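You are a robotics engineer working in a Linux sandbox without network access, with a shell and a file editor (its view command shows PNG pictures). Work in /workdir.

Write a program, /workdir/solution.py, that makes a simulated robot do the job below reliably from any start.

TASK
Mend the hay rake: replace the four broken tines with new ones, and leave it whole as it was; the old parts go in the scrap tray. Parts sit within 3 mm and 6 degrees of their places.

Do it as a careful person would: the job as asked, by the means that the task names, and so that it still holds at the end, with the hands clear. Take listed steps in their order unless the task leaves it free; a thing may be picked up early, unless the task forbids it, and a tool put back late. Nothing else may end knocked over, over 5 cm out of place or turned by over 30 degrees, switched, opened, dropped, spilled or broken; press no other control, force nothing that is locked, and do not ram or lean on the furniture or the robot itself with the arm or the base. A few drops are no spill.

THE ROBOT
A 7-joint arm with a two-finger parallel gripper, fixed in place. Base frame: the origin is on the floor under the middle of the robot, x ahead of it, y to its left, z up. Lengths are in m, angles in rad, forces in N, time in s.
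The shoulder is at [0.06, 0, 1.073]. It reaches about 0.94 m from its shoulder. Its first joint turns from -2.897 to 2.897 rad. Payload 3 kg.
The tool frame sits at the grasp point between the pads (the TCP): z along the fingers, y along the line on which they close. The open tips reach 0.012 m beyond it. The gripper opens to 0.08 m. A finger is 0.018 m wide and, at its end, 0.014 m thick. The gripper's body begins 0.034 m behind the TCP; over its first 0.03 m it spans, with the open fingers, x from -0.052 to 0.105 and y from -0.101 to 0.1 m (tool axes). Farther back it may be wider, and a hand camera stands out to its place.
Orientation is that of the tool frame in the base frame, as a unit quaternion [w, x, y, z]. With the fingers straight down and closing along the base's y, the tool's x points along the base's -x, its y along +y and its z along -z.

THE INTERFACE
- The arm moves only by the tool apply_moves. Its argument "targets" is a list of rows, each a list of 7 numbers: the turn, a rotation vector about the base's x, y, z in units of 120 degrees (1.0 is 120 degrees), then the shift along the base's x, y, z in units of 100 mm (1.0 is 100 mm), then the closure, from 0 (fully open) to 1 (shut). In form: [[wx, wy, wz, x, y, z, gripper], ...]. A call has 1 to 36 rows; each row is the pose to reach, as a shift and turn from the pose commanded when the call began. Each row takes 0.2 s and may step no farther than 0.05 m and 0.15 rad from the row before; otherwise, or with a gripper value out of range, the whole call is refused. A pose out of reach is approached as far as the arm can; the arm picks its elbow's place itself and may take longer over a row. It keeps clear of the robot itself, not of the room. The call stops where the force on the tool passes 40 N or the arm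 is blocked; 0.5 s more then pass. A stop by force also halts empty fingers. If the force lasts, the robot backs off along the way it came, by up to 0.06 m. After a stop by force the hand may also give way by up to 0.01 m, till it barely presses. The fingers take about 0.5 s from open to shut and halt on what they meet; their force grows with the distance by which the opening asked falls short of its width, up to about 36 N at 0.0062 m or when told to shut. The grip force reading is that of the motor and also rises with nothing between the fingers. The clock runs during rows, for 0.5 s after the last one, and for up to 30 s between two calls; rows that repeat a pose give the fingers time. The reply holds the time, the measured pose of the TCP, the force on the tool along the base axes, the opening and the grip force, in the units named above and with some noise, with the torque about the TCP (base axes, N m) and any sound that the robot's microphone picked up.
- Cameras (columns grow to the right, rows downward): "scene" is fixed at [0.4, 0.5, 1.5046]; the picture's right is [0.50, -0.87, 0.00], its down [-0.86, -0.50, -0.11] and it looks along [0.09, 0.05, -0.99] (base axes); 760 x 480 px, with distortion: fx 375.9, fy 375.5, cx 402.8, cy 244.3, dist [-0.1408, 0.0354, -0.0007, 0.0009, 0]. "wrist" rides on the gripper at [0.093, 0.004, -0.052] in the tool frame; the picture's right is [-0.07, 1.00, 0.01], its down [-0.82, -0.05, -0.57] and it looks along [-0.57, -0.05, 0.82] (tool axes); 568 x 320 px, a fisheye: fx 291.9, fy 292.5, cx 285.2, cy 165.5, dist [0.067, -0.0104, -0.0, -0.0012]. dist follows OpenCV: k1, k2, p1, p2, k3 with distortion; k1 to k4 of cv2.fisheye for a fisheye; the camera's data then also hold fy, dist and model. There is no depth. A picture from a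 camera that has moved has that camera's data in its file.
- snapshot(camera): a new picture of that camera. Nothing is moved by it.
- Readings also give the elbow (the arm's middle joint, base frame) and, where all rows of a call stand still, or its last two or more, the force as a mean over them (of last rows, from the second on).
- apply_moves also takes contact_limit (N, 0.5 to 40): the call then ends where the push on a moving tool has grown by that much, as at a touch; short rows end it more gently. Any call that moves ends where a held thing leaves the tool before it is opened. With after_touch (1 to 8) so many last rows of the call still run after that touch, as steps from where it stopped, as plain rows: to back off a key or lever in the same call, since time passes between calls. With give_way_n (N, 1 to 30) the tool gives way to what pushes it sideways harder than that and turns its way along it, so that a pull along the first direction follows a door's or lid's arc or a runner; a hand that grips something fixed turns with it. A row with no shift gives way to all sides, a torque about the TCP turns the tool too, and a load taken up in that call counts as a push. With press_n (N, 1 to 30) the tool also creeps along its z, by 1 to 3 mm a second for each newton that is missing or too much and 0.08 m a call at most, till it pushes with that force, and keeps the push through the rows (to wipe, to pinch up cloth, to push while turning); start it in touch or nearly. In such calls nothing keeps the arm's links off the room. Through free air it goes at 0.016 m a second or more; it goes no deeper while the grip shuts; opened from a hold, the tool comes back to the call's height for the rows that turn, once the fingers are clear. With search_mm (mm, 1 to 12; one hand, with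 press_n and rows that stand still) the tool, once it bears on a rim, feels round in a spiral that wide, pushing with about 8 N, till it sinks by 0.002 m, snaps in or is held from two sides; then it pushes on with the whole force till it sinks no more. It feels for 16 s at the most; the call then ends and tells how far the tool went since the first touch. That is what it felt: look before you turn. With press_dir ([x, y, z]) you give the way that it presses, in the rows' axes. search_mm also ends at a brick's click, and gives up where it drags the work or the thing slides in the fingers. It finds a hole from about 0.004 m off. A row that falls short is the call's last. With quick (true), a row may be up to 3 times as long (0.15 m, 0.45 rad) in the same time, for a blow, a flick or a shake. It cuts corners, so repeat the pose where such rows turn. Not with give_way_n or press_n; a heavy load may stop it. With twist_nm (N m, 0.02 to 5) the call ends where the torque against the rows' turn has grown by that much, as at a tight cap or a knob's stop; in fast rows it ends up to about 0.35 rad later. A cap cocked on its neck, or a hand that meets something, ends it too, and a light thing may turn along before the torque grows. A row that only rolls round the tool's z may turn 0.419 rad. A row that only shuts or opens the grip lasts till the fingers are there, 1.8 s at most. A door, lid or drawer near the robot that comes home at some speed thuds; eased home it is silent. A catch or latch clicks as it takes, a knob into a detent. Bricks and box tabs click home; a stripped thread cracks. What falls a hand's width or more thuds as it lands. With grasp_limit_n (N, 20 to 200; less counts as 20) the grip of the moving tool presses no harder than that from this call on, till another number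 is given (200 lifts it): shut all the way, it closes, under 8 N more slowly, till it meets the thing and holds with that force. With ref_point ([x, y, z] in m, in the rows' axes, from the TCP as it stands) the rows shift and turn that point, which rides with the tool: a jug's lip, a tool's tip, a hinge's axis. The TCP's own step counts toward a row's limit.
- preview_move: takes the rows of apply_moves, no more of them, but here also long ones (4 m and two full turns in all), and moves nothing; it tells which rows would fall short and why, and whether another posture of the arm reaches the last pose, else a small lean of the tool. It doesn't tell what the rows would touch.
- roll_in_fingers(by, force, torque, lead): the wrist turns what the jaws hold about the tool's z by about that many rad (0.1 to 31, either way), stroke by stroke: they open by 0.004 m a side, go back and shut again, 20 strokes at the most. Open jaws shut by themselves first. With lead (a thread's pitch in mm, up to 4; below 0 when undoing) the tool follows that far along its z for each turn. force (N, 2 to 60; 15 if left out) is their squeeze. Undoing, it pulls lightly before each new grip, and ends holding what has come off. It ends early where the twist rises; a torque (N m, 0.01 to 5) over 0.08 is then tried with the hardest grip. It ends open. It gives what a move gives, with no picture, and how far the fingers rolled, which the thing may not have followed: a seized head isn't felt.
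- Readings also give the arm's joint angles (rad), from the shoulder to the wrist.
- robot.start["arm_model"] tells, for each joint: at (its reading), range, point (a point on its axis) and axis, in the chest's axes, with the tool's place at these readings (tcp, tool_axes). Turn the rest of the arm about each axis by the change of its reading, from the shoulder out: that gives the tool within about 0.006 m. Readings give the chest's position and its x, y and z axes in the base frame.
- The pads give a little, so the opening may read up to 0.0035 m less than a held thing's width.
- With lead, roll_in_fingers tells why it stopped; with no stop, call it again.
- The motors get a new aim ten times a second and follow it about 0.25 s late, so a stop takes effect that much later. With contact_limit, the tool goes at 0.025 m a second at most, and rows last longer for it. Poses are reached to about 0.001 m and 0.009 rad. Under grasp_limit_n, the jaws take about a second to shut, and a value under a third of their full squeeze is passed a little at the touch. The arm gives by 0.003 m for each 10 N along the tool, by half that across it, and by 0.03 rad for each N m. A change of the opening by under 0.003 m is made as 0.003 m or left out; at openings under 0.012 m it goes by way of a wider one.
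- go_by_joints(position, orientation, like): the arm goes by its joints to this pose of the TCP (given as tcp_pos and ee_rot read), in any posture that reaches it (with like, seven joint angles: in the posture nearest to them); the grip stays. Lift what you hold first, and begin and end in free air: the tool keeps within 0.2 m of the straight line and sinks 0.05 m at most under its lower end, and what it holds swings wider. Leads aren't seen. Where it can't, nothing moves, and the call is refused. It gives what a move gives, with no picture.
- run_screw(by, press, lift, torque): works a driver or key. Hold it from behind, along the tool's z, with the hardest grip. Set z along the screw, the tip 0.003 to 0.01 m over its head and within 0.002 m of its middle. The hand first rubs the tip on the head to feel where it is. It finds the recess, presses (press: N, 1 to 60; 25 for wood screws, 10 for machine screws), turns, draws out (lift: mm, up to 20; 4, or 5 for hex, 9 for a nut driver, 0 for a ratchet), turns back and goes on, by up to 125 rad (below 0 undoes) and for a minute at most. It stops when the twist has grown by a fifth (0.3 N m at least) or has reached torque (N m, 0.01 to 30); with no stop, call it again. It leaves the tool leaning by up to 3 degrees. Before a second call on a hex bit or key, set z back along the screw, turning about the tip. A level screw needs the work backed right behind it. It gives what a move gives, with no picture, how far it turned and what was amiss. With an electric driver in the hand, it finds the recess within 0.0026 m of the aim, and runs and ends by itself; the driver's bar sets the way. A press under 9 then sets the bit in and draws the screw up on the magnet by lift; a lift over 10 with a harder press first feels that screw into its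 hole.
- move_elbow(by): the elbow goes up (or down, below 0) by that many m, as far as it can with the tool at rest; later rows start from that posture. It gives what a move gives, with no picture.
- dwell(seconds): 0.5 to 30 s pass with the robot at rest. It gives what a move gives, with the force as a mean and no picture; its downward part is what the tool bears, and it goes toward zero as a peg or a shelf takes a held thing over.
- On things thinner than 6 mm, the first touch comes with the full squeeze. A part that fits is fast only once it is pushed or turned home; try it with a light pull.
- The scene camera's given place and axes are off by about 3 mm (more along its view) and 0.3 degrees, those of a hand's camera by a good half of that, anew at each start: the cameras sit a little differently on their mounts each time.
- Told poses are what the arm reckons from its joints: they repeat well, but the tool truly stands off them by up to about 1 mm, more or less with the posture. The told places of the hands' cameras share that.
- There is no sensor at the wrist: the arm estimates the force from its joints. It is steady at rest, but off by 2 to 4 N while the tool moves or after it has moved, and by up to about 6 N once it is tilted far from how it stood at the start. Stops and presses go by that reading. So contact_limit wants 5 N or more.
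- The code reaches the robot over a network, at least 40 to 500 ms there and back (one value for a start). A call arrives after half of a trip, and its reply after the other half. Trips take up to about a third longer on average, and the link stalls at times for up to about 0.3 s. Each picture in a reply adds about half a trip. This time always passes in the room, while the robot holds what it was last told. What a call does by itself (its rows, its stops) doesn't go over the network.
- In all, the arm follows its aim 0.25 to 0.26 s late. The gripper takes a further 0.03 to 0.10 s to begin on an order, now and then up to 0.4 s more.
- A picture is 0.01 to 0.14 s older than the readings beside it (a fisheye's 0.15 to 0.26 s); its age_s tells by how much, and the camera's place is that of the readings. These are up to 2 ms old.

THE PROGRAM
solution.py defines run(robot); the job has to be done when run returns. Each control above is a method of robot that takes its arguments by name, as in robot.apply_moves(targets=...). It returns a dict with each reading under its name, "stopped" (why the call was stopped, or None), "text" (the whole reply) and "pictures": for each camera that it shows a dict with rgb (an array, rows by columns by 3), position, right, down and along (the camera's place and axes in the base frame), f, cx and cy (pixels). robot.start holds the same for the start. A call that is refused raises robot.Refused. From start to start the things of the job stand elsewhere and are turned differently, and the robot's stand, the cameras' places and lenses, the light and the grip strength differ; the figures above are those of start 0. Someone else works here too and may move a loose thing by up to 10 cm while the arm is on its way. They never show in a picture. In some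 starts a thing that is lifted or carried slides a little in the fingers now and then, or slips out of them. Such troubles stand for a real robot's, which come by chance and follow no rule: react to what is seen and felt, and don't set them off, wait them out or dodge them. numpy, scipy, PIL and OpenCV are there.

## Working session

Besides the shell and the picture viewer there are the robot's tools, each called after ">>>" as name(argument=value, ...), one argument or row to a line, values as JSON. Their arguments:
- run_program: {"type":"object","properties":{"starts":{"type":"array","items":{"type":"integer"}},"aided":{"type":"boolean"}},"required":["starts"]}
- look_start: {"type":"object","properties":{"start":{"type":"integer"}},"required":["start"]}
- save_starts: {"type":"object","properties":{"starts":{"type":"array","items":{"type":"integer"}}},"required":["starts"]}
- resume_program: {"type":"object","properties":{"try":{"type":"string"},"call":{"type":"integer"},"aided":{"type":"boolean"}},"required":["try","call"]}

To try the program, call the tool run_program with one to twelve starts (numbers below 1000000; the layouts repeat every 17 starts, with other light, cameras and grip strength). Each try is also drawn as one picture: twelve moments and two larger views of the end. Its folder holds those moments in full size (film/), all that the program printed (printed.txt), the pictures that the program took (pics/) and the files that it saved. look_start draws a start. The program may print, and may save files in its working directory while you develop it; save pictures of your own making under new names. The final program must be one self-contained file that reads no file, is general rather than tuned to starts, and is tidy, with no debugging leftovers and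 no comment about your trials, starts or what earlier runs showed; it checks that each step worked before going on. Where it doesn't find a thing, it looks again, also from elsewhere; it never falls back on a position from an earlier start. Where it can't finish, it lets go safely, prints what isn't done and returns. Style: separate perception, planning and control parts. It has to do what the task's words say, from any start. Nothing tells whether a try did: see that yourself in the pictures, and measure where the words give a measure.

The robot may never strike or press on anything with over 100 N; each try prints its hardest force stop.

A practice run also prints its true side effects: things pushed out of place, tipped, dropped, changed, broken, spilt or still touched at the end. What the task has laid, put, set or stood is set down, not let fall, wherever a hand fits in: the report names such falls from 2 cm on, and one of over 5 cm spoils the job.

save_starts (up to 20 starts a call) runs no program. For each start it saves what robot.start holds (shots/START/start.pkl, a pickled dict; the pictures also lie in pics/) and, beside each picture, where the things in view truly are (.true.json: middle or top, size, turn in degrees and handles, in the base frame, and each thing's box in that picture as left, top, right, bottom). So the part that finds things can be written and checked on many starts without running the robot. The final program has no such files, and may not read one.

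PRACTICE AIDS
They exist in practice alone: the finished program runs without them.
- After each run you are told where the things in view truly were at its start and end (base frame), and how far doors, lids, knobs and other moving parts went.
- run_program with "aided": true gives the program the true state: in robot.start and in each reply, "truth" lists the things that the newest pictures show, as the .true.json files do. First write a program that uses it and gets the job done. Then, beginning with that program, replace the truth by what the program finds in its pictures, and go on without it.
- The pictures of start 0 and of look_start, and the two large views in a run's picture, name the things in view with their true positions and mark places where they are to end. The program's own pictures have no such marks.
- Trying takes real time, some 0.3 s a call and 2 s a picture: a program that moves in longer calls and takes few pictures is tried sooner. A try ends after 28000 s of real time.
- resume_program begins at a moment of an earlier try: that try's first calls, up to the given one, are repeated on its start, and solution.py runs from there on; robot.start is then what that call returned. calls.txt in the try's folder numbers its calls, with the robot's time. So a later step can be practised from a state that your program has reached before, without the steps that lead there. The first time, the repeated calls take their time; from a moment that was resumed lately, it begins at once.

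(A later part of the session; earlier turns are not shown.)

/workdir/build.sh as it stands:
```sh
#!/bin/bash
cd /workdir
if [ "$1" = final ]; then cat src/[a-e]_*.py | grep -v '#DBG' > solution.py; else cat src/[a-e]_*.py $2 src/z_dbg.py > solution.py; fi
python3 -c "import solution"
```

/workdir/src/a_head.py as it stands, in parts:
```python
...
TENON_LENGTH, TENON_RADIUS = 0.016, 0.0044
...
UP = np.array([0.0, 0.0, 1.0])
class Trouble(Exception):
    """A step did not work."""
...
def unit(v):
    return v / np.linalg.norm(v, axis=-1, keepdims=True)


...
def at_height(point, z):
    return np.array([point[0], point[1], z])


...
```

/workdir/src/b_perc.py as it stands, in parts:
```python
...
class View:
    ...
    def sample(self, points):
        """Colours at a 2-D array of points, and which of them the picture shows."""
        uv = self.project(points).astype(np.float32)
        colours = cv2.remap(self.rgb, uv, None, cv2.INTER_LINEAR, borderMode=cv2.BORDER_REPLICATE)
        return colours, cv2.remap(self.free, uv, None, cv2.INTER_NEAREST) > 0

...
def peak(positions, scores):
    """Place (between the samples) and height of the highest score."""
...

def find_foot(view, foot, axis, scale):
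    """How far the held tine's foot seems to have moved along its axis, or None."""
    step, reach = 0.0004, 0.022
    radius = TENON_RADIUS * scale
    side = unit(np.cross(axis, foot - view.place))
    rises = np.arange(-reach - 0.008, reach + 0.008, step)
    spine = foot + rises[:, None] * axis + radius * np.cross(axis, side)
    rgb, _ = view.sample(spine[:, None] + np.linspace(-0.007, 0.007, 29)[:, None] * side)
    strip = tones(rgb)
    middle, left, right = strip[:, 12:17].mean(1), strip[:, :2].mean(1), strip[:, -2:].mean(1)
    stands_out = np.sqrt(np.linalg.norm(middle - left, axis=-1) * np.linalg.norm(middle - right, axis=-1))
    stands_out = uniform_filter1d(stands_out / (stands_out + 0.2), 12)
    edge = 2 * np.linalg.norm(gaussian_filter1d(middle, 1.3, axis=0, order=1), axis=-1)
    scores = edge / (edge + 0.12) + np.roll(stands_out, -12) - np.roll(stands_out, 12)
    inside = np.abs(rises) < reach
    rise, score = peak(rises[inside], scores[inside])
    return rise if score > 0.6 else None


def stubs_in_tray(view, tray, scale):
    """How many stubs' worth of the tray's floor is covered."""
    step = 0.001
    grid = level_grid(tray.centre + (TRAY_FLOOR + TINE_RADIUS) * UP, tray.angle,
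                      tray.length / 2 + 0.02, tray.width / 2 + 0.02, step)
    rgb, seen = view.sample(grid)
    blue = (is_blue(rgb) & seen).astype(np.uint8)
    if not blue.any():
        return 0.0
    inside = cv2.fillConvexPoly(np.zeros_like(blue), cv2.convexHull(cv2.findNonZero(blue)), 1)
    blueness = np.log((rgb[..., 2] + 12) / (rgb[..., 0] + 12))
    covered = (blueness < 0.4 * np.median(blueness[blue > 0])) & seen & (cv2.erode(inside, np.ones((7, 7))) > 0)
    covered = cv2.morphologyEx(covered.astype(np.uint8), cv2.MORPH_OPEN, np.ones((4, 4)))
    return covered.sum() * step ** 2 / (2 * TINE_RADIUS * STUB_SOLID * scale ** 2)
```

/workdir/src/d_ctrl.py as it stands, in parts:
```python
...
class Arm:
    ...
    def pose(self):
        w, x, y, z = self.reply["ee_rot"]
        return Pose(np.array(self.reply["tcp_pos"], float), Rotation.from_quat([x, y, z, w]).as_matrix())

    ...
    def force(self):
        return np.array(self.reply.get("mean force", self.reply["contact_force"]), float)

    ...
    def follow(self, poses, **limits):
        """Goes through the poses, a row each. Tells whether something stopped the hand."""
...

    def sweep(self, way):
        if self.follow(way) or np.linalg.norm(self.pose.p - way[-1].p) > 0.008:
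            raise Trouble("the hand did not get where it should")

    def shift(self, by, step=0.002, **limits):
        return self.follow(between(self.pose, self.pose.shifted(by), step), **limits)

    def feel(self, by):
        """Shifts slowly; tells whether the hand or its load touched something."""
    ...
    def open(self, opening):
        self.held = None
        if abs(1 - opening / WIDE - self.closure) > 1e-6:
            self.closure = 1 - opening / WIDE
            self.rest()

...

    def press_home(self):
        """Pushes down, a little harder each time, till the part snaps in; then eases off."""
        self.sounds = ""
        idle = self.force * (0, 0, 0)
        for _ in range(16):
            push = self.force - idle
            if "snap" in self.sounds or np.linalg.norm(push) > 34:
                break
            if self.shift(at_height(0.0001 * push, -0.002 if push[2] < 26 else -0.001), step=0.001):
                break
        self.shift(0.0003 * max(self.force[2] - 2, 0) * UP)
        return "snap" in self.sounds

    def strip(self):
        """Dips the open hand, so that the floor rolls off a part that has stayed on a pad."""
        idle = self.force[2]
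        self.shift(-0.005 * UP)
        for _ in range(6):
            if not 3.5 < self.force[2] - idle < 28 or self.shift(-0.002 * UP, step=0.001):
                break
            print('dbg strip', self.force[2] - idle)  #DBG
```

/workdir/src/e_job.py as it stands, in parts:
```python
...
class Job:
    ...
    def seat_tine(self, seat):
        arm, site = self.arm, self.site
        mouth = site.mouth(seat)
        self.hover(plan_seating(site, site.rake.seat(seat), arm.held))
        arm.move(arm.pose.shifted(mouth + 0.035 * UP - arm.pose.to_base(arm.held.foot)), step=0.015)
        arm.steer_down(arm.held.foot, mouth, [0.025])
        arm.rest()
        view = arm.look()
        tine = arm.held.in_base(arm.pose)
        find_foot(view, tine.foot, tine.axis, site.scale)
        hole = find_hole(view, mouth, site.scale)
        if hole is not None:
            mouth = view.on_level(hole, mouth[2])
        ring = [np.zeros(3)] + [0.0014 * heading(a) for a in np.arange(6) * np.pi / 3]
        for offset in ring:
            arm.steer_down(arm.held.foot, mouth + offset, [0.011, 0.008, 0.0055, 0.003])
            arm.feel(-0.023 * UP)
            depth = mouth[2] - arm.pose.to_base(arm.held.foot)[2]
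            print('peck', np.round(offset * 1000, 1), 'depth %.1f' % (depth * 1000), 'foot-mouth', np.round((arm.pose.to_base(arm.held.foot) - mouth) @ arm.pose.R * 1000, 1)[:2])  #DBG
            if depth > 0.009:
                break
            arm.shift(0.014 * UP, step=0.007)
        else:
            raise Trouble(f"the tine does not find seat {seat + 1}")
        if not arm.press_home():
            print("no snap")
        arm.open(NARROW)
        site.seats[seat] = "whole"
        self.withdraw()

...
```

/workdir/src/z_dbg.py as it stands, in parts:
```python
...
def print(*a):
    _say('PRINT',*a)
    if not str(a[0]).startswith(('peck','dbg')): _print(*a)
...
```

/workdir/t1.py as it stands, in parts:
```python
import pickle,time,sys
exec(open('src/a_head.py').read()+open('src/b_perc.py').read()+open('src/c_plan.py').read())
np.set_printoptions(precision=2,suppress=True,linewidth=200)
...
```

>>> run_program(
  starts=[0,1,2,4,6,7],
)

```text
start 0: the program ran to its end; ended at 374 s after 224 calls; force stops 0; side effects: none; picture: runs/013_start0/film.png
truly, at the start (base frame, m): tine middle [0.437, 0.743, 0.807], turned -54.0 degrees; tine middle [0.531, 0.344, 0.794], turned 27.0 degrees; tine middle [0.484, 0.679, 0.807], turned -54.0 degrees; tine middle [0.507, 0.647, 0.807], turned -54.0 degrees; tine middle [0.568, 0.324, 0.794], turned 33.0 degrees; tine middle [0.605, 0.303, 0.794], turned 0.0 degrees; tine middle [0.578, 0.55, 0.807], turned -54.0 degrees; tine middle [0.602, 0.518, 0.807], turned -54.0 degrees; tine middle [0.625, 0.486, 0.807], turned -54.0 degrees; tine middle [0.642, 0.282, 0.794], turned -30.0 degrees; tine middle [0.673, 0.422, 0.807], turned -54.0 degrees; tine middle [0.696, 0.39, 0.807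], turned -54.0 degrees; broken tine middle [0.46, 0.711, 0.788], turned -54.0 degrees; broken tine middle [0.531, 0.615, 0.788], turned -54.0 degrees; broken tine middle [0.555, 0.582, 0.788], turned -54.0 degrees; broken tine middle [0.649, 0.454, 0.788], turned -54.0 degrees
truly, at the end (base frame, m): tine middle [0.437, 0.743, 0.807], turned -54.0 degrees; tine middle [0.531, 0.344, 0.794], turned 27.0 degrees; tine middle [0.484, 0.679, 0.807], turned -54.0 degrees; tine middle [0.507, 0.647, 0.807], turned -54.0 degrees; tine middle [0.555, 0.582, 0.807], turned 85.0 degrees; tine middle [0.531, 0.615, 0.807], turned 47.0 degrees; tine middle [0.578, 0.55, 0.807], turned -54.0 degrees; tine middle [0.602, 0.518, 0.807], turned -54.0 degrees; tine middle [0.625, 0.486, 0.807], turned -54.0 degrees; tine middle [0.46, 0.711, 0.807], turned 44.0 degrees; tine middle [0.673, 0.422, 0.807], turned -54.0 degrees; tine middle [0.696, 0.39, 0.807], turned -54.0 degrees; broken tine middle [0.431, 0.477, 0.746], turned 54.0 degrees; broken tine middle [0.476, 0.473, 0.746], turned 69.0 degrees; broken tine middle [0.445, 0.504, 0.746], turned 70.0 degrees; broken tine middle [0.649, 0.454, 0.788], turned -54.0 degrees
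CRASH ^^^^^^^^^
  File "solution.py", line 834, in move
    self.sweep(between(self.pose, goal, step))
    ~~~~~~~~~~^^^^^^^^^^^^^^^^^^^^^^^^^^^^^^^^
  File "solution.py", line 838, in sweep
    raise Trouble("the hand did not get where it should")
<run_path>.Trouble: the hand did not get where it should

pecks 3 snaps 3 troubles ["Trouble('the hand did not get where it should')"]

start 1: the program ran to its end; ended at 456 s after 264 calls; force stops 0; side effects: none; picture: runs/013_start1/film.png
truly, at the start (base frame, m): tine middle [0.215, 0.76, 0.819], turned -45.0 degrees; tine middle [0.437, 0.373, 0.805], turned 41.0 degrees; tine middle [0.27, 0.704, 0.819], turned -45.0 degrees; tine middle [0.297, 0.676, 0.819], turned -45.0 degrees; tine middle [0.473, 0.352, 0.805], turned 126.0 degrees; tine middle [0.509, 0.33, 0.805], turned 83.0 degrees; tine middle [0.38, 0.592, 0.819], turned -45.0 degrees; tine middle [0.407, 0.565, 0.819], turned -45.0 degrees; tine middle [0.435, 0.537, 0.819], turned -45.0 degrees; tine middle [0.545, 0.309, 0.805], turned -177.0 degrees; tine middle [0.49, 0.481, 0.819], turned -45.0 degrees; tine middle [0.517, 0.453, 0.819], turned -45.0 degrees; broken tine middle [0.242, 0.732, 0.8], turned -45.0 degrees; broken tine middle [0.325, 0.648, 0.8], turned -45.0 degrees; broken tine middle [0.352, 0.62, 0.8], turned -45.0 degrees; broken tine middle [0.462, 0.509, 0.8], turned -45.0 degrees
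truly, at the end (base frame, m): tine middle [0.215, 0.76, 0.819], turned -45.0 degrees; tine middle [0.462, 0.509, 0.819], turned 80.0 degrees; tine middle [0.27, 0.704, 0.819], turned -45.0 degrees; tine middle [0.297, 0.676, 0.819], turned -45.0 degrees; tine middle [0.352, 0.62, 0.819], turned -174.0 degrees; tine middle [0.325, 0.648, 0.819], turned 146.0 degrees; tine middle [0.38, 0.592, 0.819], turned -45.0 degrees; tine middle [0.407, 0.565, 0.819], turned -45.0 degrees; tine middle [0.435, 0.537, 0.819], turned -45.0 degrees; tine middle [0.242, 0.732, 0.819], turned -117.0 degrees; tine middle [0.49, 0.481, 0.819], turned -45.0 degrees; tine middle [0.517, 0.453, 0.819], turned -45.0 degrees; broken tine middle [0.028, 0.716, 0.758], turned 117.0 degrees; broken tine middle [0.044, 0.63, 0.758], turned 71.0 degrees; broken tine middle [0.066, 0.648, 0.758], turned 75.0 degrees; broken tine middle [0.027, 0.696, 0.758], turned -62.0 degrees
pecks 4 snaps 4 troubles []

start 2: the program ran to its end; ended at 487 s after 271 calls; force stops 0; side effects: none; picture: runs/013_start2/film.png
truly, at the start (base frame, m): tine middle [0.395, 0.677, 0.823], turned -59.0 degrees; tine middle [0.438, 0.321, 0.81], turned 130.0 degrees; tine middle [0.437, 0.606, 0.823], turned -59.0 degrees; tine middle [0.459, 0.57, 0.823], turned -59.0 degrees; tine middle [0.456, 0.28, 0.81], turned -156.0 degrees; tine middle [0.474, 0.24, 0.81], turned 10.0 degrees; tine middle [0.522, 0.464, 0.823], turned -59.0 degrees; tine middle [0.543, 0.428, 0.823], turned -59.0 degrees; tine middle [0.564, 0.393, 0.823], turned -59.0 degrees; tine middle [0.492, 0.199, 0.81], turned -57.0 degrees; tine middle [0.607, 0.322, 0.823], turned -59.0 degrees; tine middle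 [0.628, 0.286, 0.823], turned -59.0 degrees; broken tine middle [0.416, 0.642, 0.803], turned -59.0 degrees; broken tine middle [0.48, 0.535, 0.803], turned -59.0 degrees; broken tine middle [0.501, 0.499, 0.803], turned -59.0 degrees; broken tine middle [0.586, 0.357, 0.803], turned -59.0 degrees
truly, at the end (base frame, m): tine middle [0.395, 0.677, 0.823], turned -59.0 degrees; tine middle [0.416, 0.642, 0.823], turned 143.0 degrees; tine middle [0.437, 0.606, 0.823], turned -59.0 degrees; tine middle [0.459, 0.57, 0.823], turned -59.0 degrees; tine middle [0.48, 0.535, 0.823], turned -140.0 degrees; tine middle [0.501, 0.499, 0.823], turned 24.0 degrees; tine middle [0.522, 0.464, 0.823], turned -59.0 degrees; tine middle [0.543, 0.428, 0.823], turned -59.0 degrees; tine middle [0.564, 0.393, 0.823], turned -59.0 degrees; tine middle [0.586, 0.357, 0.823], turned -10.0 degrees; tine middle [0.607, 0.322, 0.823], turned -59.0 degrees; tine middle [0.628, 0.286, 0.823], turned -59.0 degrees; broken tine middle [0.322, 0.449, 0.76], turned -126.0 degrees; broken tine middle [0.386, 0.513, 0.76], turned -113.0 degrees; broken tine middle [0.33, 0.503, 0.76], turned -126.0 degrees; broken tine middle [0.378, 0.487, 0.76], turned 54.0 degrees
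pecks 4 snaps 4 troubles []

start 4: the program ran to its end; ended at 515 s after 273 calls; force stops 0; side effects: none; picture: runs/013_start4/film.png
truly, at the start (base frame, m): tine middle [0.317, 0.79, 0.807], turned -51.0 degrees; tine middle [0.446, 0.432, 0.794], turned -152.0 degrees; tine middle [0.368, 0.727, 0.807], turned -51.0 degrees; tine middle [0.393, 0.696, 0.807], turned -51.0 degrees; tine middle [0.459, 0.39, 0.794], turned 2.0 degrees; tine middle [0.471, 0.349, 0.794], turned 172.0 degrees; tine middle [0.469, 0.601, 0.807], turned -51.0 degrees; tine middle [0.494, 0.57, 0.807], turned -51.0 degrees; tine middle [0.519, 0.538, 0.807], turned -51.0 degrees; tine middle [0.483, 0.308, 0.794], turned -128.0 degrees; tine middle [0.569, 0.475, 0.807], turned -51.0 degrees; tine middle [0.595, 0.444, 0.807], turned -51.0 degrees; broken tine middle [0.343, 0.759, 0.788], turned -51.0 degrees; broken tine middle [0.418, 0.664, 0.788], turned -51.0 degrees; broken tine middle [0.443, 0.633, 0.788], turned -51.0 degrees; broken tine middle [0.544, 0.507, 0.788], turned -51.0 degrees
truly, at the end (base frame, m): tine middle [0.317, 0.79, 0.807], turned -51.0 degrees; tine middle [0.343, 0.759, 0.807], turned -125.0 degrees; tine middle [0.368, 0.727, 0.807], turned -51.0 degrees; tine middle [0.393, 0.696, 0.807], turned -51.0 degrees; tine middle [0.418, 0.664, 0.807], turned 28.0 degrees; tine middle [0.443, 0.633, 0.807], turned -162.0 degrees; tine middle [0.469, 0.601, 0.807], turned -51.0 degrees; tine middle [0.494, 0.57, 0.807], turned -51.0 degrees; tine middle [0.519, 0.538, 0.807], turned -51.0 degrees; tine middle [0.544, 0.507, 0.807], turned -85.0 degrees; tine middle [0.569, 0.475, 0.807], turned -51.0 degrees;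 tine middle [0.595, 0.444, 0.807], turned -51.0 degrees; broken tine middle [0.242, 0.606, 0.745], turned -71.0 degrees; broken tine middle [0.265, 0.634, 0.745], turned -68.0 degrees; broken tine middle [0.239, 0.692, 0.745], turned 76.0 degrees; broken tine middle [0.256, 0.672, 0.745], turned 71.0 degrees
pecks 4 snaps 4 troubles []

start 6: the program ran to its end; ended at 518 s after 274 calls; force stops 0; side effects: none; picture: runs/013_start6/film.png
truly, at the start (base frame, m): tine middle [0.418, 0.745, 0.808], turned -59.0 degrees; tine middle [0.497, 0.257, 0.794], turned -121.0 degrees; tine middle [0.46, 0.674, 0.808], turned -59.0 degrees; tine middle [0.482, 0.638, 0.808], turned -59.0 degrees; tine middle [0.521, 0.219, 0.794], turned 124.0 degrees; tine middle [0.545, 0.182, 0.794], turned -74.0 degrees; tine middle [0.545, 0.531, 0.808], turned -59.0 degrees; tine middle [0.566, 0.495, 0.808], turned -59.0 degrees; tine middle [0.587, 0.459, 0.808], turned -59.0 degrees; tine middle [0.569, 0.144, 0.794], turned 100.0 degrees; tine middle [0.63, 0.387, 0.808], turned -59.0 degrees; tine middle [0.651, 0.352, 0.808], turned -59.0 degrees; broken tine middle [0.439, 0.709, 0.788], turned -59.0 degrees; broken tine middle [0.503, 0.602, 0.788], turned -59.0 degrees; broken tine middle [0.524, 0.566, 0.788], turned -59.0 degrees; broken tine middle [0.608, 0.423, 0.788], turned -59.0 degrees
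truly, at the end (base frame, m): tine middle [0.418, 0.745, 0.808], turned -59.0 degrees; tine middle [0.608, 0.423, 0.808], turned -83.0 degrees; tine middle [0.46, 0.674, 0.808], turned -59.0 degrees; tine middle [0.482, 0.638, 0.808], turned -59.0 degrees; tine middle [0.524, 0.566, 0.808], turned -170.0 degrees; tine middle [0.503, 0.602, 0.808], turned -13.0 degrees; tine middle [0.545, 0.531, 0.808], turned -59.0 degrees; tine middle [0.566, 0.495, 0.808], turned -59.0 degrees; tine middle [0.587, 0.459, 0.808], turned -59.0 degrees; tine middle [0.439, 0.709, 0.808], turned -159.0 degrees; tine middle [0.63, 0.387, 0.808], turned -59.0 degrees; tine middle [0.651, 0.352, 0.808], turned -59.0 degrees; broken tine middle [0.417, 0.484, 0.744], turned -136.0 degrees; broken tine middle [0.44, 0.491, 0.744], turned 45.0 degrees; broken tine middle [0.458, 0.501, 0.744], turned 63.0 degrees; broken tine middle [0.444, 0.551, 0.744], turned -104.0 degrees
pecks 4 snaps 4 troubles []

start 7: the program ran to its end; ended at 444 s after 275 calls; force stops 1, the hardest at 40 N; side effects: none; picture: runs/013_start7/film.png
truly, at the start (base frame, m): tine middle [0.435, 0.655, 0.803], turned -54.0 degrees; tine middle [0.514, 0.208, 0.79], turned 120.0 degrees; tine middle [0.483, 0.59, 0.803], turned -54.0 degrees; tine middle [0.507, 0.558, 0.803], turned -54.0 degrees; tine middle [0.555, 0.193, 0.79], turned 122.0 degrees; tine middle [0.595, 0.178, 0.79], turned -138.0 degrees; tine middle [0.578, 0.46, 0.803], turned -54.0 degrees; tine middle [0.602, 0.428, 0.803], turned -54.0 degrees; tine middle [0.626, 0.395, 0.803], turned -54.0 degrees; tine middle [0.635, 0.162, 0.79], turned -50.0 degrees; tine middle [0.673, 0.33, 0.803], turned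 -54.0 degrees; tine middle [0.697, 0.297, 0.803], turned -54.0 degrees; broken tine middle [0.459, 0.623, 0.783], turned -54.0 degrees; broken tine middle [0.53, 0.525, 0.783], turned -54.0 degrees; broken tine middle [0.554, 0.493, 0.783], turned -54.0 degrees; broken tine middle [0.649, 0.363, 0.783], turned -54.0 degrees
truly, at the end (base frame, m): tine middle [0.435, 0.655, 0.803], turned -54.0 degrees; tine middle [0.649, 0.363, 0.803], turned 97.0 degrees; tine middle [0.483, 0.59, 0.803], turned -54.0 degrees; tine middle [0.507, 0.558, 0.803], turned -54.0 degrees; tine middle [0.554, 0.493, 0.803], turned 177.0 degrees; tine middle [0.53, 0.525, 0.803], turned -80.0 degrees; tine middle [0.578, 0.46, 0.803], turned -54.0 degrees; tine middle [0.602, 0.428, 0.803], turned -54.0 degrees; tine middle [0.626, 0.395, 0.803], turned -54.0 degrees; tine middle [0.459, 0.623, 0.803], turned 11.0 degrees; tine middle [0.673, 0.33, 0.803], turned -54.0 degrees; tine middle [0.697, 0.297, 0.803], turned -54.0 degrees; broken tine middle [0.233, 0.583, 0.741], turned 34.0 degrees; broken tine middle [0.308, 0.636, 0.741], turned -139.0 degrees; broken tine middle [0.309, 0.609, 0.741], turned 76.0 degrees; broken tine middle [0.268, 0.564, 0.741], turned -142.0 degrees
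pecks 4 snaps 4 troubles []
```

```bash
cd /workdir && grep -B14 -m1 '^!!' runs/013_start0/trace.txt | cut -c1-170; cat > sm.py <<'E'
import sys,re,glob
for d in sorted(sum([glob.glob('runs/'+a+'*') for a in sys.argv[1:]],[])):
    T=open(d+'/trace.txt').read().split('\n')
    f=lambda k:[l for l in T if k in l]
    print(d[5:], 'fit',[l.split('->')[1][5:42] for l in f('= fit_rake')],
      'foot',[l.split('-> ')[1].split(' (')[0] for l in f('= find_foot')],
      'tray',[l.split('-> ')[1][:4] for l in f('= stubs_in')],'strip',[l.split()[-1][:4] for l in f('dbg strip')],
      'g',max(float(m) for m in re.findall(r' g ([\d.]+)','\n'.join(T))))
    print('    hole',[' '.join(l.split('[')[1].split()[:2]) for l in f('hole-lat')],'peck',[l.split('depth')[1].replace('foot-mouth','') for l in f('PRINT peck')],
      'snapF',[re.search(r'F \[.*?, .*?, (.*?)\]',T[i-1]).group(1) for i,l in enumerate(T) if re.search(r' snap (?!V)',l) and 'F [' in T[i-1]],'popw',[re.search(r' w (\S+)',l).group(1)[3:] for l in f(' pop')])
E
python3 sm.py 013
```

```text
PRINT peck [0. 0. 0.] depth 14.9 foot-mouth [ 0.1 -0.2]
   #212 apply 3 357.3 [0.5551, 0.582, 0.8302] F [-0.2, -2.0, 5.9] w 0.0109 g 36.0  
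   #213 apply 3 358.5 [0.555, 0.5819, 0.8301] F [0.0, -0.8, 8.6] w 0.0109 g 35.8  
   #214 apply 3 359.8 [0.555, 0.5819, 0.8301] F [-0.7, -1.5, 11.6] w 0.0109 g 35.9  
   #215 apply 3 361.1 [0.5552, 0.582, 0.83] F [-1.6, -2.2, 14.7] w 0.0109 g 35.9  
   #216 apply 3 362.4 [0.5555, 0.5828, 0.8299] F [-1.4, -2.0, 17.4] w 0.0109 g 36.1  
   #217 apply 3 363.6 [0.5552, 0.5834, 0.8296] F [-1.5, -2.6, 19.9] w 0.0109 g 36.3  
   #218 apply 3 364.9 [0.5554, 0.5835, 0.8295] F [-2.3, -2.2, 21.4] w 0.0109 g 35.9  
   #219 apply 3 366.2 [0.5551, 0.5822, 0.8265] F [-1.7, -1.2, 20.0] w 0.0112 g 35.9  
   #220 apply 3 367.5 [0.5552, 0.5825, 0.8264] F [-2.7, -2.5, 23.5] w 0.0112 g 36.0  
   #221 apply 3 368.8 [0.555, 0.5823, 0.8251] F [-3.1, -3.3, 24.3] w 0.0112 g 35.7 snap 
   #222 apply 4 370.2 [0.5549, 0.5822, 0.8251] F [-0.2, 0.1, 14.6] w 0.0112 g 35.5  
   #223 apply 1 372.1 [0.5548, 0.5818, 0.8251] F [1.1, -1.1, 1.4] w 0.021 g 0.1  
   #224 apply 4 373.6 [0.5536, 0.5794, 0.8734] F [0.6, -1.1, -0.4] w 0.021 g 0.0  
!! seat_tine Trouble('the hand did not get where it should')
013_start0 fit ['[0.5665 0.566  0.7573] -0.9368 0.0398'] foot ['-0.0220', '-0.0220', '0.0009'] tray ['1.23', '2.52', '3.82'] strip [] g 36.8
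    hole ['-0.41 -0.08', '-0.28 -0.19', '-0.49 -0.36'] peck [' 14.9  [ 2.1 -0.1]', ' 14.7  [ 0.4 -0.1]', ' 14.9  [ 0.1 -0.2]'] snapF ['20.6', '18.0', '23.5'] popw ['105', '115', '115']
013_start1 fit ['[0.3664 0.6061 0.7696] -0.7940 0.0392'] foot ['-0.0220', '-0.0220', '-0.0220', '-0.0220'] tray ['1.56', '3.34', '4.76', '6.90'] strip [] g 37.7
    hole ['-0.16 -0.19', '-0.36 -0.03', '-0.44 -0.05', '-0.3 -0.1'] peck [' 14.4  [ 0.  -0.4]', ' 14.5  [-1. -0.]', ' 14.5  [-0.1  0.1]', ' 14.5  [-0.9  0. ]'] snapF ['4.8', '12.7', '10.1', '16.4'] popw ['115', '115', '115', '115']
013_start2 fit ['[0.5316 0.4464 0.7716] -1.0325 0.0414'] foot ['0.0005', '0.0007', '0.0003', '0.0008'] tray ['1.16', '2.43', '3.63', '4.91'] strip ['8.41', '11.7', '15.2', '16.4', '10.3', '13.8'] g 38.7
    hole ['-0.38 -0.19', '-0.09 0.07', '-0.14 -0.07', '-0.17 -0.36'] peck [' 15.4  [-0.  -0.1]', ' 15.3  [-0.6 -0.3]', ' 15.4  [0.1 0.2]', ' 15.5  [-0.3  0. ]'] snapF ['9.4', '13.8', '7.4', '16.5'] popw ['122', '116', '122', '12']
013_start4 fit ['[0.456  0.6174 0.757 ] -0.8964 0.0404'] foot ['-0.0220', '0.0011', '-0.0220', '-0.0220'] tray ['1.26', '2.70', '3.81', '5.33'] strip [] g 42.7
    hole ['-0.49 0.06', '-0.22 0.11', '-0.7 0.13', '-0.66 0.18'] peck [' 14.3  [ 3. -0.]', ' 15.1  [-0.1 -0.1]', ' 15.1  [-0.5 -0.6]', ' 14.8  [-0.1 -0.3]'] snapF ['12.0', '15.9', '8.7', '9.2'] popw ['104', '119', '119', '119']
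013_start6 fit ['[0.5338 0.5487 0.7562] -1.0370 0.0416'] foot ['0.0005', '-0.0001', '-0.0001', '-0.0003'] tray ['1.13', '2.32', '3.54', '4.63'] strip [] g 31.7
    hole ['0.51 0.15', '0.47 0.19', '0.56 -0.2', '0.53 -0.21'] peck [' 15.9  [ 2.6 -0. ]', ' 15.2  [-0.3 -0. ]', ' 15.8  [ 0.1 -0.1]', ' 16.1  [0.6 0. ]'] snapF ['9.9', '17.5', '13.5', '21.8'] popw ['112', '122', '122', '117']
013_start7 fit ['[0.5656 0.4767 0.7528] -0.9403 0.0403'] foot ['-0.0002', '-0.0220', '-0.0220', '-0.0220'] tray ['1.29', '2.45', '3.87', '5.40'] strip [] g 30.8
    hole ['0.06 0.08', '0.02 0.2', '0.07 0.06', '-0.49 0.19'] peck [' 15.1  [-0.2 -0.4]', ' 15.0  [-0.4  0.3]', ' 15.0  [ 0.3 -0.3]', ' 15.2  [-0.3 -0.5]'] snapF ['7.2', '18.0', '12.9', '20.5'] popw ['111', '118', '118', '111']
```

```bash
cd /workdir && python3 - <<'E'
p='src/d_ctrl.py';s=open(p).read()
a=s.index("    def sweep");b=s.index("    def shift")
s=s[:a]+'''    def sweep(self, way):
        stopped = self.follow(way)
        if not stopped and 0.003 < np.linalg.norm(self.pose.p - way[-1].p) < 0.025:
            stopped = self.follow(way[-1:])     # after a push, the rows count from beyond where the hand stood
        if stopped or np.linalg.norm(self.pose.p - way[-1].p) > 0.008:
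            raise Trouble("the hand did not get where it should")

'''+s[b:]
a=s.index("    def press_home");b=s.index("    def strip")
s=s[:a]+'''    def ease_off(self):
        for _ in range(4):
            if self.force[2] < 5:
                break
            self.shift(0.0006 * self.force[2] * UP, step=0.004)

    def press_home(self):
        """Pushes down, a little harder each time, till the part snaps in; tells whether it did."""
        self.sounds = ""
        for _ in range(22):
            push = self.force
            if "snap" in self.sounds or np.linalg.norm(push) > 34:
                break
            if self.shift(at_height(0.0001 * push, -0.002 if push[2] < 15 else -0.0012), step=0.0006):
                break
        self.ease_off()
        return "snap" in self.sounds

'''+s[b:]
open(p,'w').write(s)
p='src/b_perc.py';s=open(p).read()
a=s.index("def find_foot");b=s.index("def stubs_in_tray")
s=s[:a]+'''def find_foot(view, foot, axis, scale):
    """How far the held tine's foot, pale against the table, seems to have moved along its axis, or None."""
    step, reach = 0.0004, 0.03
    side = unit(np.cross(axis, foot - view.place))
    rises = np.arange(reach, -reach, -step)
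    spine = foot + rises[:, None] * axis + TENON_RADIUS * scale * np.cross(axis, side)
    rgb, _ = view.sample(spine[:, None] + np.linspace(-0.0015, 0.0015, 5)[:, None] * side)
    green = rgb[..., 1].mean(1)
    drop = -gaussian_filter1d(green, 1.3, order=1)
    for i in range(12, len(rises) - 12):
        if drop[i] == drop[i - 6:i + 7].max() and np.median(green[i + 3:i + 12]) < 0.7 * np.median(green[i - 12:i - 3]):
            return peak(rises[i - 1:i + 2], drop[i - 1:i + 2])[0]
    return None


'''+s[b:]
open(p,'w').write(s)
p='src/e_job.py';s=open(p).read()
s=s.replace("mouth + 0.035 * UP - arm","mouth + 0.065 * UP - arm").replace("mouth, [0.025])","mouth, [0.055])")
open(p,'w').write(s)
E
./build.sh
```

```text
(no output)
```

>>> run_program(
  starts=[110,111,112,113,114,115,116,117,118],
)

```text
start 110: the program ran to its end; ended at 455 s after 281 calls; force stops 0; side effects: none; picture: runs/014_start110/film.png
truly, at the start (base frame, m): tine middle [0.492, 0.625, 0.817], turned -58.0 degrees; tine middle [0.545, 0.205, 0.804], turned 178.0 degrees; tine middle [0.534, 0.559, 0.817], turned -58.0 degrees; tine middle [0.555, 0.526, 0.817], turned -58.0 degrees; tine middle [0.583, 0.187, 0.804], turned -180.0 degrees; tine middle [0.621, 0.169, 0.804], turned 151.0 degrees; tine middle [0.618, 0.427, 0.817], turned -58.0 degrees; tine middle [0.639, 0.394, 0.817], turned -58.0 degrees; tine middle [0.66, 0.361, 0.817], turned -58.0 degrees; tine middle [0.659, 0.151, 0.804], turned -54.0 degrees; tine middle [0.702, 0.295, 0.817], turned -58.0 degrees; tine middle [0.723, 0.262, 0.817], turned -58.0 degrees; broken tine middle [0.513, 0.592, 0.798], turned -58.0 degrees; broken tine middle [0.576, 0.493, 0.798], turned -58.0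 degrees; broken tine middle [0.597, 0.46, 0.798], turned -58.0 degrees; broken tine middle [0.681, 0.328, 0.798], turned -58.0 degrees
truly, at the end (base frame, m): tine middle [0.492, 0.625, 0.817], turned -58.0 degrees; tine middle [0.681, 0.328, 0.817], turned 144.0 degrees; tine middle [0.534, 0.559, 0.817], turned -58.0 degrees; tine middle [0.555, 0.526, 0.817], turned -58.0 degrees; tine middle [0.597, 0.46, 0.817], turned -128.0 degrees; tine middle [0.576, 0.493, 0.817], turned -154.0 degrees; tine middle [0.618, 0.427, 0.817], turned -58.0 degrees; tine middle [0.639, 0.394, 0.817], turned -58.0 degrees; tine middle [0.66, 0.361, 0.817], turned -58.0 degrees; tine middle [0.513, 0.592, 0.817], turned 8.0 degrees; tine middle [0.702, 0.295, 0.817], turned -58.0 degrees; tine middle [0.723, 0.262, 0.817], turned -58.0 degrees; broken tine middle [0.361, 0.593, 0.757], turned 62.0 degrees; broken tine middle [0.388, 0.599, 0.757], turned 48.0 degrees; broken tine middle [0.404, 0.606, 0.757], turned 48.0 degrees; broken tine middle [0.404, 0.63, 0.757], turned 63.0 degrees
pecks 4 snaps 4 troubles []

start 111: the program ran to its end; ended at 432 s after 271 calls; force stops 0; side effects: none; picture: runs/014_start111/film.png
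truly, at the start (base frame, m): tine middle [0.212, 0.687, 0.8], turned -38.0 degrees; tine middle [0.4, 0.28, 0.787], turned 51.0 degrees; tine middle [0.274, 0.639, 0.8], turned -38.0 degrees; tine middle [0.305, 0.616, 0.8], turned -38.0 degrees; tine middle [0.44, 0.294, 0.787], turned -3.0 degrees; tine middle [0.479, 0.307, 0.787], turned 150.0 degrees; tine middle [0.397, 0.544, 0.8], turned -38.0 degrees; tine middle [0.428, 0.52, 0.8], turned -38.0 degrees; tine middle [0.459, 0.497, 0.8], turned -38.0 degrees; tine middle [0.519, 0.32, 0.787], turned 101.0 degrees; tine middle [0.521, 0.449, 0.8], turned -38.0 degrees; tine middle [0.552, 0.425, 0.8], turned -38.0 degrees; broken tine middle [0.243, 0.663, 0.781], turned -38.0 degrees; broken tine middle [0.336, 0.592, 0.781], turned -38.0 degrees; broken tine middle [0.367, 0.568, 0.781], turned -38.0 degrees; broken tine middle [0.49, 0.473, 0.781], turned -38.0 degrees
truly, at the end (base frame, m): tine middle [0.212, 0.687, 0.8], turned -38.0 degrees; tine middle [0.49, 0.473, 0.8], turned 23.0 degrees; tine middle [0.274, 0.639, 0.8], turned -38.0 degrees; tine middle [0.305, 0.616, 0.8], turned -38.0 degrees; tine middle [0.367, 0.568, 0.8], turned 54.0 degrees; tine middle [0.336, 0.592, 0.8], turned -152.0 degrees; tine middle [0.397, 0.544, 0.8], turned -38.0 degrees; tine middle [0.428, 0.52, 0.8], turned -38.0 degrees; tine middle [0.459, 0.497, 0.8], turned -38.0 degrees; tine middle [0.243, 0.663, 0.8], turned 159.0 degrees; tine middle [0.521, 0.449, 0.8], turned -38.0 degrees; tine middle [0.552, 0.425, 0.8], turned -38.0 degrees; broken tine middle [0.25, 0.54, 0.74], turned 106.0 degrees; broken tine middle [0.252, 0.427, 0.74], turned -135.0 degrees; broken tine middle [0.273, 0.428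, 0.74], turned 55.0 degrees; broken tine middle [0.279, 0.491, 0.74], turned 78.0 degrees
pecks 4 snaps 4 troubles []

start 112: the program ran to its end; ended at 124 s after 75 calls; force stops 0; side effects: hr broken1 is still touched; hr tine10 is still touched; picture: runs/014_start112/film.png
truly, at the start (base frame, m): tine middle [0.512, 0.618, 0.812], turned -58.0 degrees; tine middle [0.62, 0.235, 0.798], turned 174.0 degrees; tine middle [0.555, 0.549, 0.812], turned -58.0 degrees; tine middle [0.577, 0.514, 0.812], turned -58.0 degrees; tine middle [0.652, 0.205, 0.798], turned 161.0 degrees; tine middle [0.684, 0.176, 0.798], turned 8.0 degrees; tine middle [0.641, 0.41, 0.812], turned -58.0 degrees; tine middle [0.662, 0.376, 0.812], turned -58.0 degrees; tine middle [0.684, 0.341, 0.812], turned -58.0 degrees; tine middle [0.716, 0.146, 0.798], turned 35.0 degrees; tine middle [0.727, 0.272, 0.812], turned -58.0 degrees; tine middle [0.748, 0.237, 0.812], turned -58.0 degrees; broken tine middle [0.534, 0.583, 0.792], turned -58.0 degrees; broken tine middle [0.598, 0.479, 0.792], turned -58.0 degrees; broken tine middle [0.62, 0.445, 0.792], turned -58.0 degrees; broken tine middle [0.705, 0.306, 0.792], turned -58.0 degrees
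truly, at the end (base frame, m): tine middle [0.512, 0.618, 0.812], turned -58.0 degrees; tine middle [0.62, 0.235, 0.798], turned 174.0 degrees; tine middle [0.555, 0.549, 0.812], turned -58.0 degrees; tine middle [0.577, 0.514, 0.812], turned -58.0 degrees; tine middle [0.652, 0.205, 0.798], turned 161.0 degrees; tine middle [0.684, 0.176, 0.798], turned 8.0 degrees; tine middle [0.641, 0.41, 0.812], turned -58.0 degrees; tine middle [0.662, 0.376, 0.812], turned -58.0 degrees; tine middle [0.684, 0.341, 0.812], turned -58.0 degrees; tine middle [0.717, 0.14, 0.799], turned 35.0 degrees; tine middle [0.727, 0.272, 0.812], turned -58.0 degrees; tine middle [0.748, 0.237, 0.812], turned -58.0 degrees; broken tine middle [0.716, 0.149, 0.845], turned -129.0 degrees; broken tine middle [0.598, 0.479, 0.792], turned -58.0 degrees; broken tine middle [0.62, 0.445, 0.792], turned -58.0 degrees; broken tine middle [0.705, 0.306, 0.792], turned -58.0 degrees
CRASH ~~~~~^^^^^^^^^^^^^^^^^^^^^^^^^^^^^^^^^^^^^^^^^^^^^^^^^^^^^^
  File "solution.py", line 1160, in g
    try: r=f(*a,**k)
           ~^^^^^^^^
  File "solution.py", line 1047, in take
    raise Trouble("something is in the way of the fingers")
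<run_path>.Trouble: something is in the way of the fingers

pecks 0 snaps 0 troubles ["Trouble('something is in the way of the fingers')"]

start 113: the program ran to its end; ended at 211 s after 121 calls; force stops 0; side effects: hr broken2 is still touched; picture: runs/014_start113/film.png
truly, at the start (base frame, m): tine middle [0.233, 0.738, 0.813], turned -42.0 degrees; tine middle [0.429, 0.444, 0.8], turned -43.0 degrees; tine middle [0.291, 0.686, 0.813], turned -42.0 degrees; tine middle [0.321, 0.66, 0.813], turned -42.0 degrees; tine middle [0.457, 0.413, 0.8], turned 139.0 degrees; tine middle [0.485, 0.381, 0.8], turned 130.0 degrees; tine middle [0.408, 0.583, 0.813], turned -42.0 degrees; tine middle [0.437, 0.557, 0.813], turned -42.0 degrees; tine middle [0.467, 0.531, 0.813], turned -42.0 degrees; tine middle [0.513, 0.35, 0.8], turned -72.0 degrees; tine middle [0.525, 0.479, 0.813], turned -42.0 degrees; tine middle [0.554, 0.453, 0.813], turned -42.0 degrees; broken tine middle [0.262, 0.712, 0.794], turned -42.0 degrees; broken tine middle [0.35, 0.634, 0.794], turned -42.0 degrees; broken tine middle [0.379, 0.609, 0.794], turned -42.0 degrees; broken tine middle [0.496, 0.505, 0.794], turned -42.0 degrees
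truly, at the end (base frame, m): tine middle [0.233, 0.738, 0.813], turned -42.0 degrees; tine middle [0.262, 0.712, 0.813], turned -30.0 degrees; tine middle [0.291, 0.686, 0.813], turned -42.0 degrees; tine middle [0.321, 0.66, 0.813], turned -42.0 degrees; tine middle [0.408, 0.583, 0.813], turned -42.0 degrees; tine middle [0.437, 0.557, 0.813], turned -42.0 degrees; tine middle [0.467, 0.531, 0.813], turned -42.0 degrees; tine middle [0.525, 0.479, 0.813], turned -42.0 degrees; tine middle [0.554, 0.453, 0.813], turned -42.0 degrees; broken tine middle [0.255, 0.543, 0.753], turned 84.0 degrees; broken tine middle [0.375, 0.608, 0.854], turned 64.0 degrees; broken tine middle [0.379, 0.609, 0.794], turned -42.0 degrees; broken tine middle [0.496, 0.505, 0.794], turned -42.0 degrees; scrap tray top [0.246, 0.541, 0.747], turned 85.0 degrees; leaflet middle [0.469, 0.742, 0.874], turned -42.0 degrees; scrap tray middle [0.246, 0.541, 0.757], turned 85.0 degrees
CRASH ^^^^^^^^^^^^^^^^^^^^^^^^^^^^^^^^^^^^^^^^^^^^^^^^^^^^^^^^^^^
  File "solution.py", line 1160, in g
    try: r=f(*a,**k)
           ~^^^^^^^^
  File "solution.py", line 1047, in take
    raise Trouble("something is in the way of the fingers")
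<run_path>.Trouble: something is in the way of the fingers

pecks 1 snaps 1 troubles ["Trouble('something is in the way of the fingers')"]

start 114: the program ran to its end; ended at 426 s after 268 calls; force stops 0; side effects: none; picture: runs/014_start114/film.png
truly, at the start (base frame, m): tine middle [0.339, 0.725, 0.81], turned -50.0 degrees; tine middle [0.449, 0.402, 0.797], turned 51.0 degrees; tine middle [0.391, 0.663, 0.81], turned -50.0 degrees; tine middle [0.416, 0.632, 0.81], turned -50.0 degrees; tine middle [0.466, 0.362, 0.797], turned 77.0 degrees; tine middle [0.483, 0.323, 0.797], turned -62.0 degrees; tine middle [0.493, 0.54, 0.81], turned -50.0 degrees; tine middle [0.519, 0.509, 0.81], turned -50.0 degrees; tine middle [0.545, 0.478, 0.81], turned -50.0 degrees; tine middle [0.5, 0.283, 0.797], turned -155.0 degrees; tine middle [0.596, 0.417, 0.81], turned -50.0 degrees; tine middle [0.622, 0.386, 0.81], turned -50.0 degrees; broken tine middle [0.365, 0.694, 0.791], turned -50.0 degrees; broken tine middle [0.442, 0.601, 0.791], turned -50.0 degrees; broken tine middle [0.468, 0.571, 0.791], turned -50.0 degrees; broken tine middle [0.571, 0.448, 0.791], turned -50.0 degrees
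truly, at the end (base frame, m): tine middle [0.339, 0.725, 0.81], turned -50.0 degrees; tine middle [0.365, 0.694, 0.81], turned 74.0 degrees; tine middle [0.391, 0.663, 0.81], turned -50.0 degrees; tine middle [0.416, 0.632, 0.81], turned -50.0 degrees; tine middle [0.442, 0.601, 0.81], turned 105.0 degrees; tine middle [0.468, 0.571, 0.81], turned -41.0 degrees; tine middle [0.493, 0.54, 0.81], turned -50.0 degrees; tine middle [0.519, 0.509, 0.81], turned -50.0 degrees; tine middle [0.545, 0.478, 0.81], turned -50.0 degrees; tine middle [0.571, 0.448, 0.81], turned -109.0 degrees; tine middle [0.596, 0.417, 0.81], turned -50.0 degrees; tine middle [0.622, 0.386, 0.81], turned -50.0 degrees; broken tine middle [0.273, 0.563, 0.748], turned 22.0 degrees; broken tine middle [0.307, 0.541, 0.748], turned 33.0 degrees; broken tine middle [0.319, 0.552, 0.748], turned 37.0 degrees; broken tine middle [0.306, 0.59, 0.748], turned 52.0 degrees
pecks 4 snaps 4 troubles []

start 115: the program ran to its end; ended at 121 s after 73 calls; force stops 0; side effects: hr tine10 is still touched; picture: runs/014_start115/film.png
truly, at the start (base frame, m): tine middle [0.131, 0.796, 0.814], turned -33.0 degrees; tine middle [0.458, 0.456, 0.8], turned -25.0 degrees; tine middle [0.198, 0.753, 0.814], turned -33.0 degrees; tine middle [0.232, 0.731, 0.814], turned -33.0 degrees; tine middle [0.499, 0.444, 0.8], turned -104.0 degrees; tine middle [0.541, 0.433, 0.8], turned -70.0 degrees; tine middle [0.333, 0.667, 0.814], turned -33.0 degrees; tine middle [0.367, 0.645, 0.814], turned -33.0 degrees; tine middle [0.401, 0.624, 0.814], turned -33.0 degrees; tine middle [0.582, 0.422, 0.8], turned -29.0 degrees; tine middle [0.468, 0.58, 0.814], turned -33.0 degrees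; tine middle [0.502, 0.559, 0.814], turned -33.0 degrees; broken tine middle [0.165, 0.775, 0.794], turned -33.0 degrees; broken tine middle [0.266, 0.71, 0.794], turned -33.0 degrees; broken tine middle [0.3, 0.688, 0.794], turned -33.0 degrees; broken tine middle [0.434, 0.602, 0.794], turned -33.0 degrees
truly, at the end (base frame, m): tine middle [0.131, 0.796, 0.814], turned -33.0 degrees; tine middle [0.458, 0.456, 0.8], turned -25.0 degrees; tine middle [0.198, 0.753, 0.814], turned -33.0 degrees; tine middle [0.232, 0.731, 0.814], turned -33.0 degrees; tine middle [0.499, 0.444, 0.8], turned -104.0 degrees; tine middle [0.541, 0.433, 0.8], turned -70.0 degrees; tine middle [0.333, 0.667, 0.814], turned -33.0 degrees; tine middle [0.367, 0.645, 0.814], turned -33.0 degrees; tine middle [0.401, 0.624, 0.814], turned -33.0 degrees; tine middle [0.581, 0.422, 0.942], turned -29.0 degrees; tine middle [0.468, 0.58, 0.814], turned -33.0 degrees; tine middle [0.502, 0.559, 0.814], turned -33.0 degrees; broken tine middle [0.27, 0.534, 0.753], turned 171.0 degrees; broken tine middle [0.266, 0.71, 0.794], turned -33.0 degrees; broken tine middle [0.3, 0.688, 0.794], turned -33.0 degrees; broken tine middle [0.434, 0.602, 0.794], turned -33.0 degrees
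CRASH       ~~~~~~~~~~~~^^^^^^^^^^^^^^^^^^^^^^^^^^^^^^^^^^^^^^
  File "solution.py", line 1160, in g
    try: r=f(*a,**k)
           ~^^^^^^^^
  File "solution.py", line 744, in plan_seating
    raise Trouble("the hand has no room to set the tine")
<run_path>.Trouble: the hand has no room to set the tine

pecks 0 snaps 0 troubles ["Trouble('the hand has no room to set the tine')"]

start 116: the program ran to its end; ended at 441 s after 271 calls; force stops 0; side effects: none; picture: runs/014_start116/film.png
truly, at the start (base frame, m): tine middle [0.387, 0.647, 0.802], turned -51.0 degrees; tine middle [0.563, 0.275, 0.789], turned -44.0 degrees; tine middle [0.437, 0.585, 0.802], turned -51.0 degrees; tine middle [0.462, 0.554, 0.802], turned -51.0 degrees; tine middle [0.572, 0.233, 0.789], turned -8.0 degrees; tine middle [0.581, 0.192, 0.789], turned 114.0 degrees; tine middle [0.537, 0.462, 0.802], turned -51.0 degrees; tine middle [0.562, 0.431, 0.802], turned -51.0 degrees; tine middle [0.587, 0.4, 0.802], turned -51.0 degrees; tine middle [0.59, 0.15, 0.789], turned 164.0 degrees; tine middle [0.636, 0.339, 0.802], turned -51.0 degrees; tine middle [0.661, 0.308, 0.802], turned -51.0 degrees; broken tine middle [0.412, 0.616, 0.783], turned -51.0 degrees; broken tine middle [0.487, 0.523, 0.783], turned -51.0 degrees; broken tine middle [0.512, 0.493, 0.783], turned -51.0 degrees; broken tine middle [0.611, 0.37, 0.783], turned -51.0 degrees
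truly, at the end (base frame, m): tine middle [0.387, 0.647, 0.802], turned -51.0 degrees; tine middle [0.412, 0.616, 0.802], turned -13.0 degrees; tine middle [0.437, 0.585, 0.802], turned -51.0 degrees; tine middle [0.462, 0.554, 0.802], turned -51.0 degrees; tine middle [0.487, 0.523, 0.802], turned 22.0 degrees; tine middle [0.512, 0.493, 0.802], turned 146.0 degrees; tine middle [0.537, 0.462, 0.802], turned -51.0 degrees; tine middle [0.562, 0.431, 0.802], turned -51.0 degrees; tine middle [0.587, 0.4, 0.802], turned -51.0 degrees; tine middle [0.611, 0.37, 0.802], turned 147.0 degrees; tine middle [0.636, 0.339, 0.802], turned -51.0 degrees; tine middle [0.661, 0.308, 0.802], turned -51.0 degrees; broken tine middle [0.494, 0.389, 0.741], turned 48.0 degrees; broken tine middle [0.392, 0.336, 0.741], turned -26.0 degrees; broken tine middle [0.467, 0.382, 0.741], turned -126.0 degrees; broken tine middle [0.431, 0.336, 0.741], turned -135.0 degrees
pecks 4 snaps 4 troubles []

start 117: the program ran to its end; ended at 420 s after 274 calls; force stops 0; side effects: none; picture: runs/014_start117/film.png
truly, at the start (base frame, m): tine middle [0.466, 0.644, 0.807], turned -59.0 degrees; tine middle [0.491, 0.238, 0.794], turned 3.0 degrees; tine middle [0.506, 0.577, 0.807], turned -59.0 degrees; tine middle [0.526, 0.544, 0.807], turned -59.0 degrees; tine middle [0.516, 0.204, 0.794], turned 81.0 degrees; tine middle [0.541, 0.171, 0.794], turned 32.0 degrees; tine middle [0.587, 0.443, 0.807], turned -59.0 degrees; tine middle [0.607, 0.409, 0.807], turned -59.0 degrees; tine middle [0.627, 0.376, 0.807], turned -59.0 degrees; tine middle [0.566, 0.137, 0.794], turned 169.0 degrees; tine middle [0.668, 0.308, 0.807], turned -59.0 degrees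; tine middle [0.688, 0.275, 0.807], turned -59.0 degrees; broken tine middle [0.486, 0.611, 0.788], turned -59.0 degrees; broken tine middle [0.546, 0.51, 0.788], turned -59.0 degrees; broken tine middle [0.567, 0.476, 0.788], turned -59.0 degrees; broken tine middle [0.647, 0.342, 0.788], turned -59.0 degrees
truly, at the end (base frame, m): tine middle [0.466, 0.644, 0.807], turned -59.0 degrees; tine middle [0.647, 0.342, 0.807], turned -37.0 degrees; tine middle [0.506, 0.577, 0.807], turned -59.0 degrees; tine middle [0.526, 0.544, 0.807], turned -59.0 degrees; tine middle [0.567, 0.476, 0.807], turned 153.0 degrees; tine middle [0.546, 0.51, 0.807], turned 101.0 degrees; tine middle [0.587, 0.443, 0.807], turned -59.0 degrees; tine middle [0.607, 0.409, 0.807], turned -59.0 degrees; tine middle [0.627, 0.376, 0.807], turned -59.0 degrees; tine middle [0.486, 0.611, 0.807], turned -118.0 degrees; tine middle [0.668, 0.308, 0.807], turned -59.0 degrees; tine middle [0.688, 0.275, 0.807], turned -59.0 degrees; broken tine middle [0.346, 0.538, 0.747], turned 40.0 degrees; broken tine middle [0.387, 0.543, 0.747], turned 68.0 degrees; broken tine middle [0.38, 0.529, 0.754], turned -9.0 degrees; scrap tray top [0.358, 0.535, 0.741], turned 158.0 degrees
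pecks 4 snaps 4 troubles []

start 118: the program ran to its end; ended at 415 s after 265 calls; force stops 0; side effects: none; picture: runs/014_start118/film.png
truly, at the start (base frame, m): tine middle [0.385, 0.604, 0.812], turned -59.0 degrees; tine middle [0.359, 0.229, 0.798], turned 39.0 degrees; tine middle [0.426, 0.537, 0.812], turned -59.0 degrees; tine middle [0.446, 0.503, 0.812], turned -59.0 degrees; tine middle [0.378, 0.192, 0.798], turned -179.0 degrees; tine middle [0.397, 0.154, 0.798], turned -177.0 degrees; tine middle [0.506, 0.403, 0.812], turned -59.0 degrees; tine middle [0.527, 0.369, 0.812], turned -59.0 degrees; tine middle [0.547, 0.336, 0.812], turned -59.0 degrees; tine middle [0.416, 0.117, 0.798], turned 177.0 degrees; tine middle [0.587, 0.269, 0.812], turned -59.0 degrees; tine middle [0.608, 0.235, 0.812], turned -59.0 degrees; broken tine middle [0.405, 0.57, 0.792], turned -59.0 degrees; broken tine middle [0.466, 0.47, 0.792], turned -59.0 degrees; broken tine middle [0.486, 0.436, 0.792], turned -59.0 degrees; broken tine middle [0.567, 0.302, 0.792], turned -59.0 degrees
truly, at the end (base frame, m): tine middle [0.385, 0.604, 0.812], turned -59.0 degrees; tine middle [0.405, 0.57, 0.812], turned 48.0 degrees; tine middle [0.426, 0.537, 0.812], turned -59.0 degrees; tine middle [0.446, 0.503, 0.812], turned -59.0 degrees; tine middle [0.466, 0.47, 0.812], turned -169.0 degrees; tine middle [0.486, 0.436, 0.812], turned -95.0 degrees; tine middle [0.506, 0.403, 0.812], turned -59.0 degrees; tine middle [0.527, 0.369, 0.812], turned -59.0 degrees; tine middle [0.547, 0.336, 0.812], turned -59.0 degrees; tine middle [0.567, 0.302, 0.812], turned 147.0 degrees; tine middle [0.587, 0.269, 0.812], turned -59.0 degrees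; tine middle [0.608, 0.235, 0.812], turned -59.0 degrees; broken tine middle [0.267, 0.457, 0.751], turned 172.0 degrees; broken tine middle [0.304, 0.421, 0.751], turned 18.0 degrees; broken tine middle [0.32, 0.428, 0.751], turned 18.0 degrees; broken tine middle [0.34, 0.482, 0.751], turned -158.0 degrees
pecks 4 snaps 4 troubles []
```

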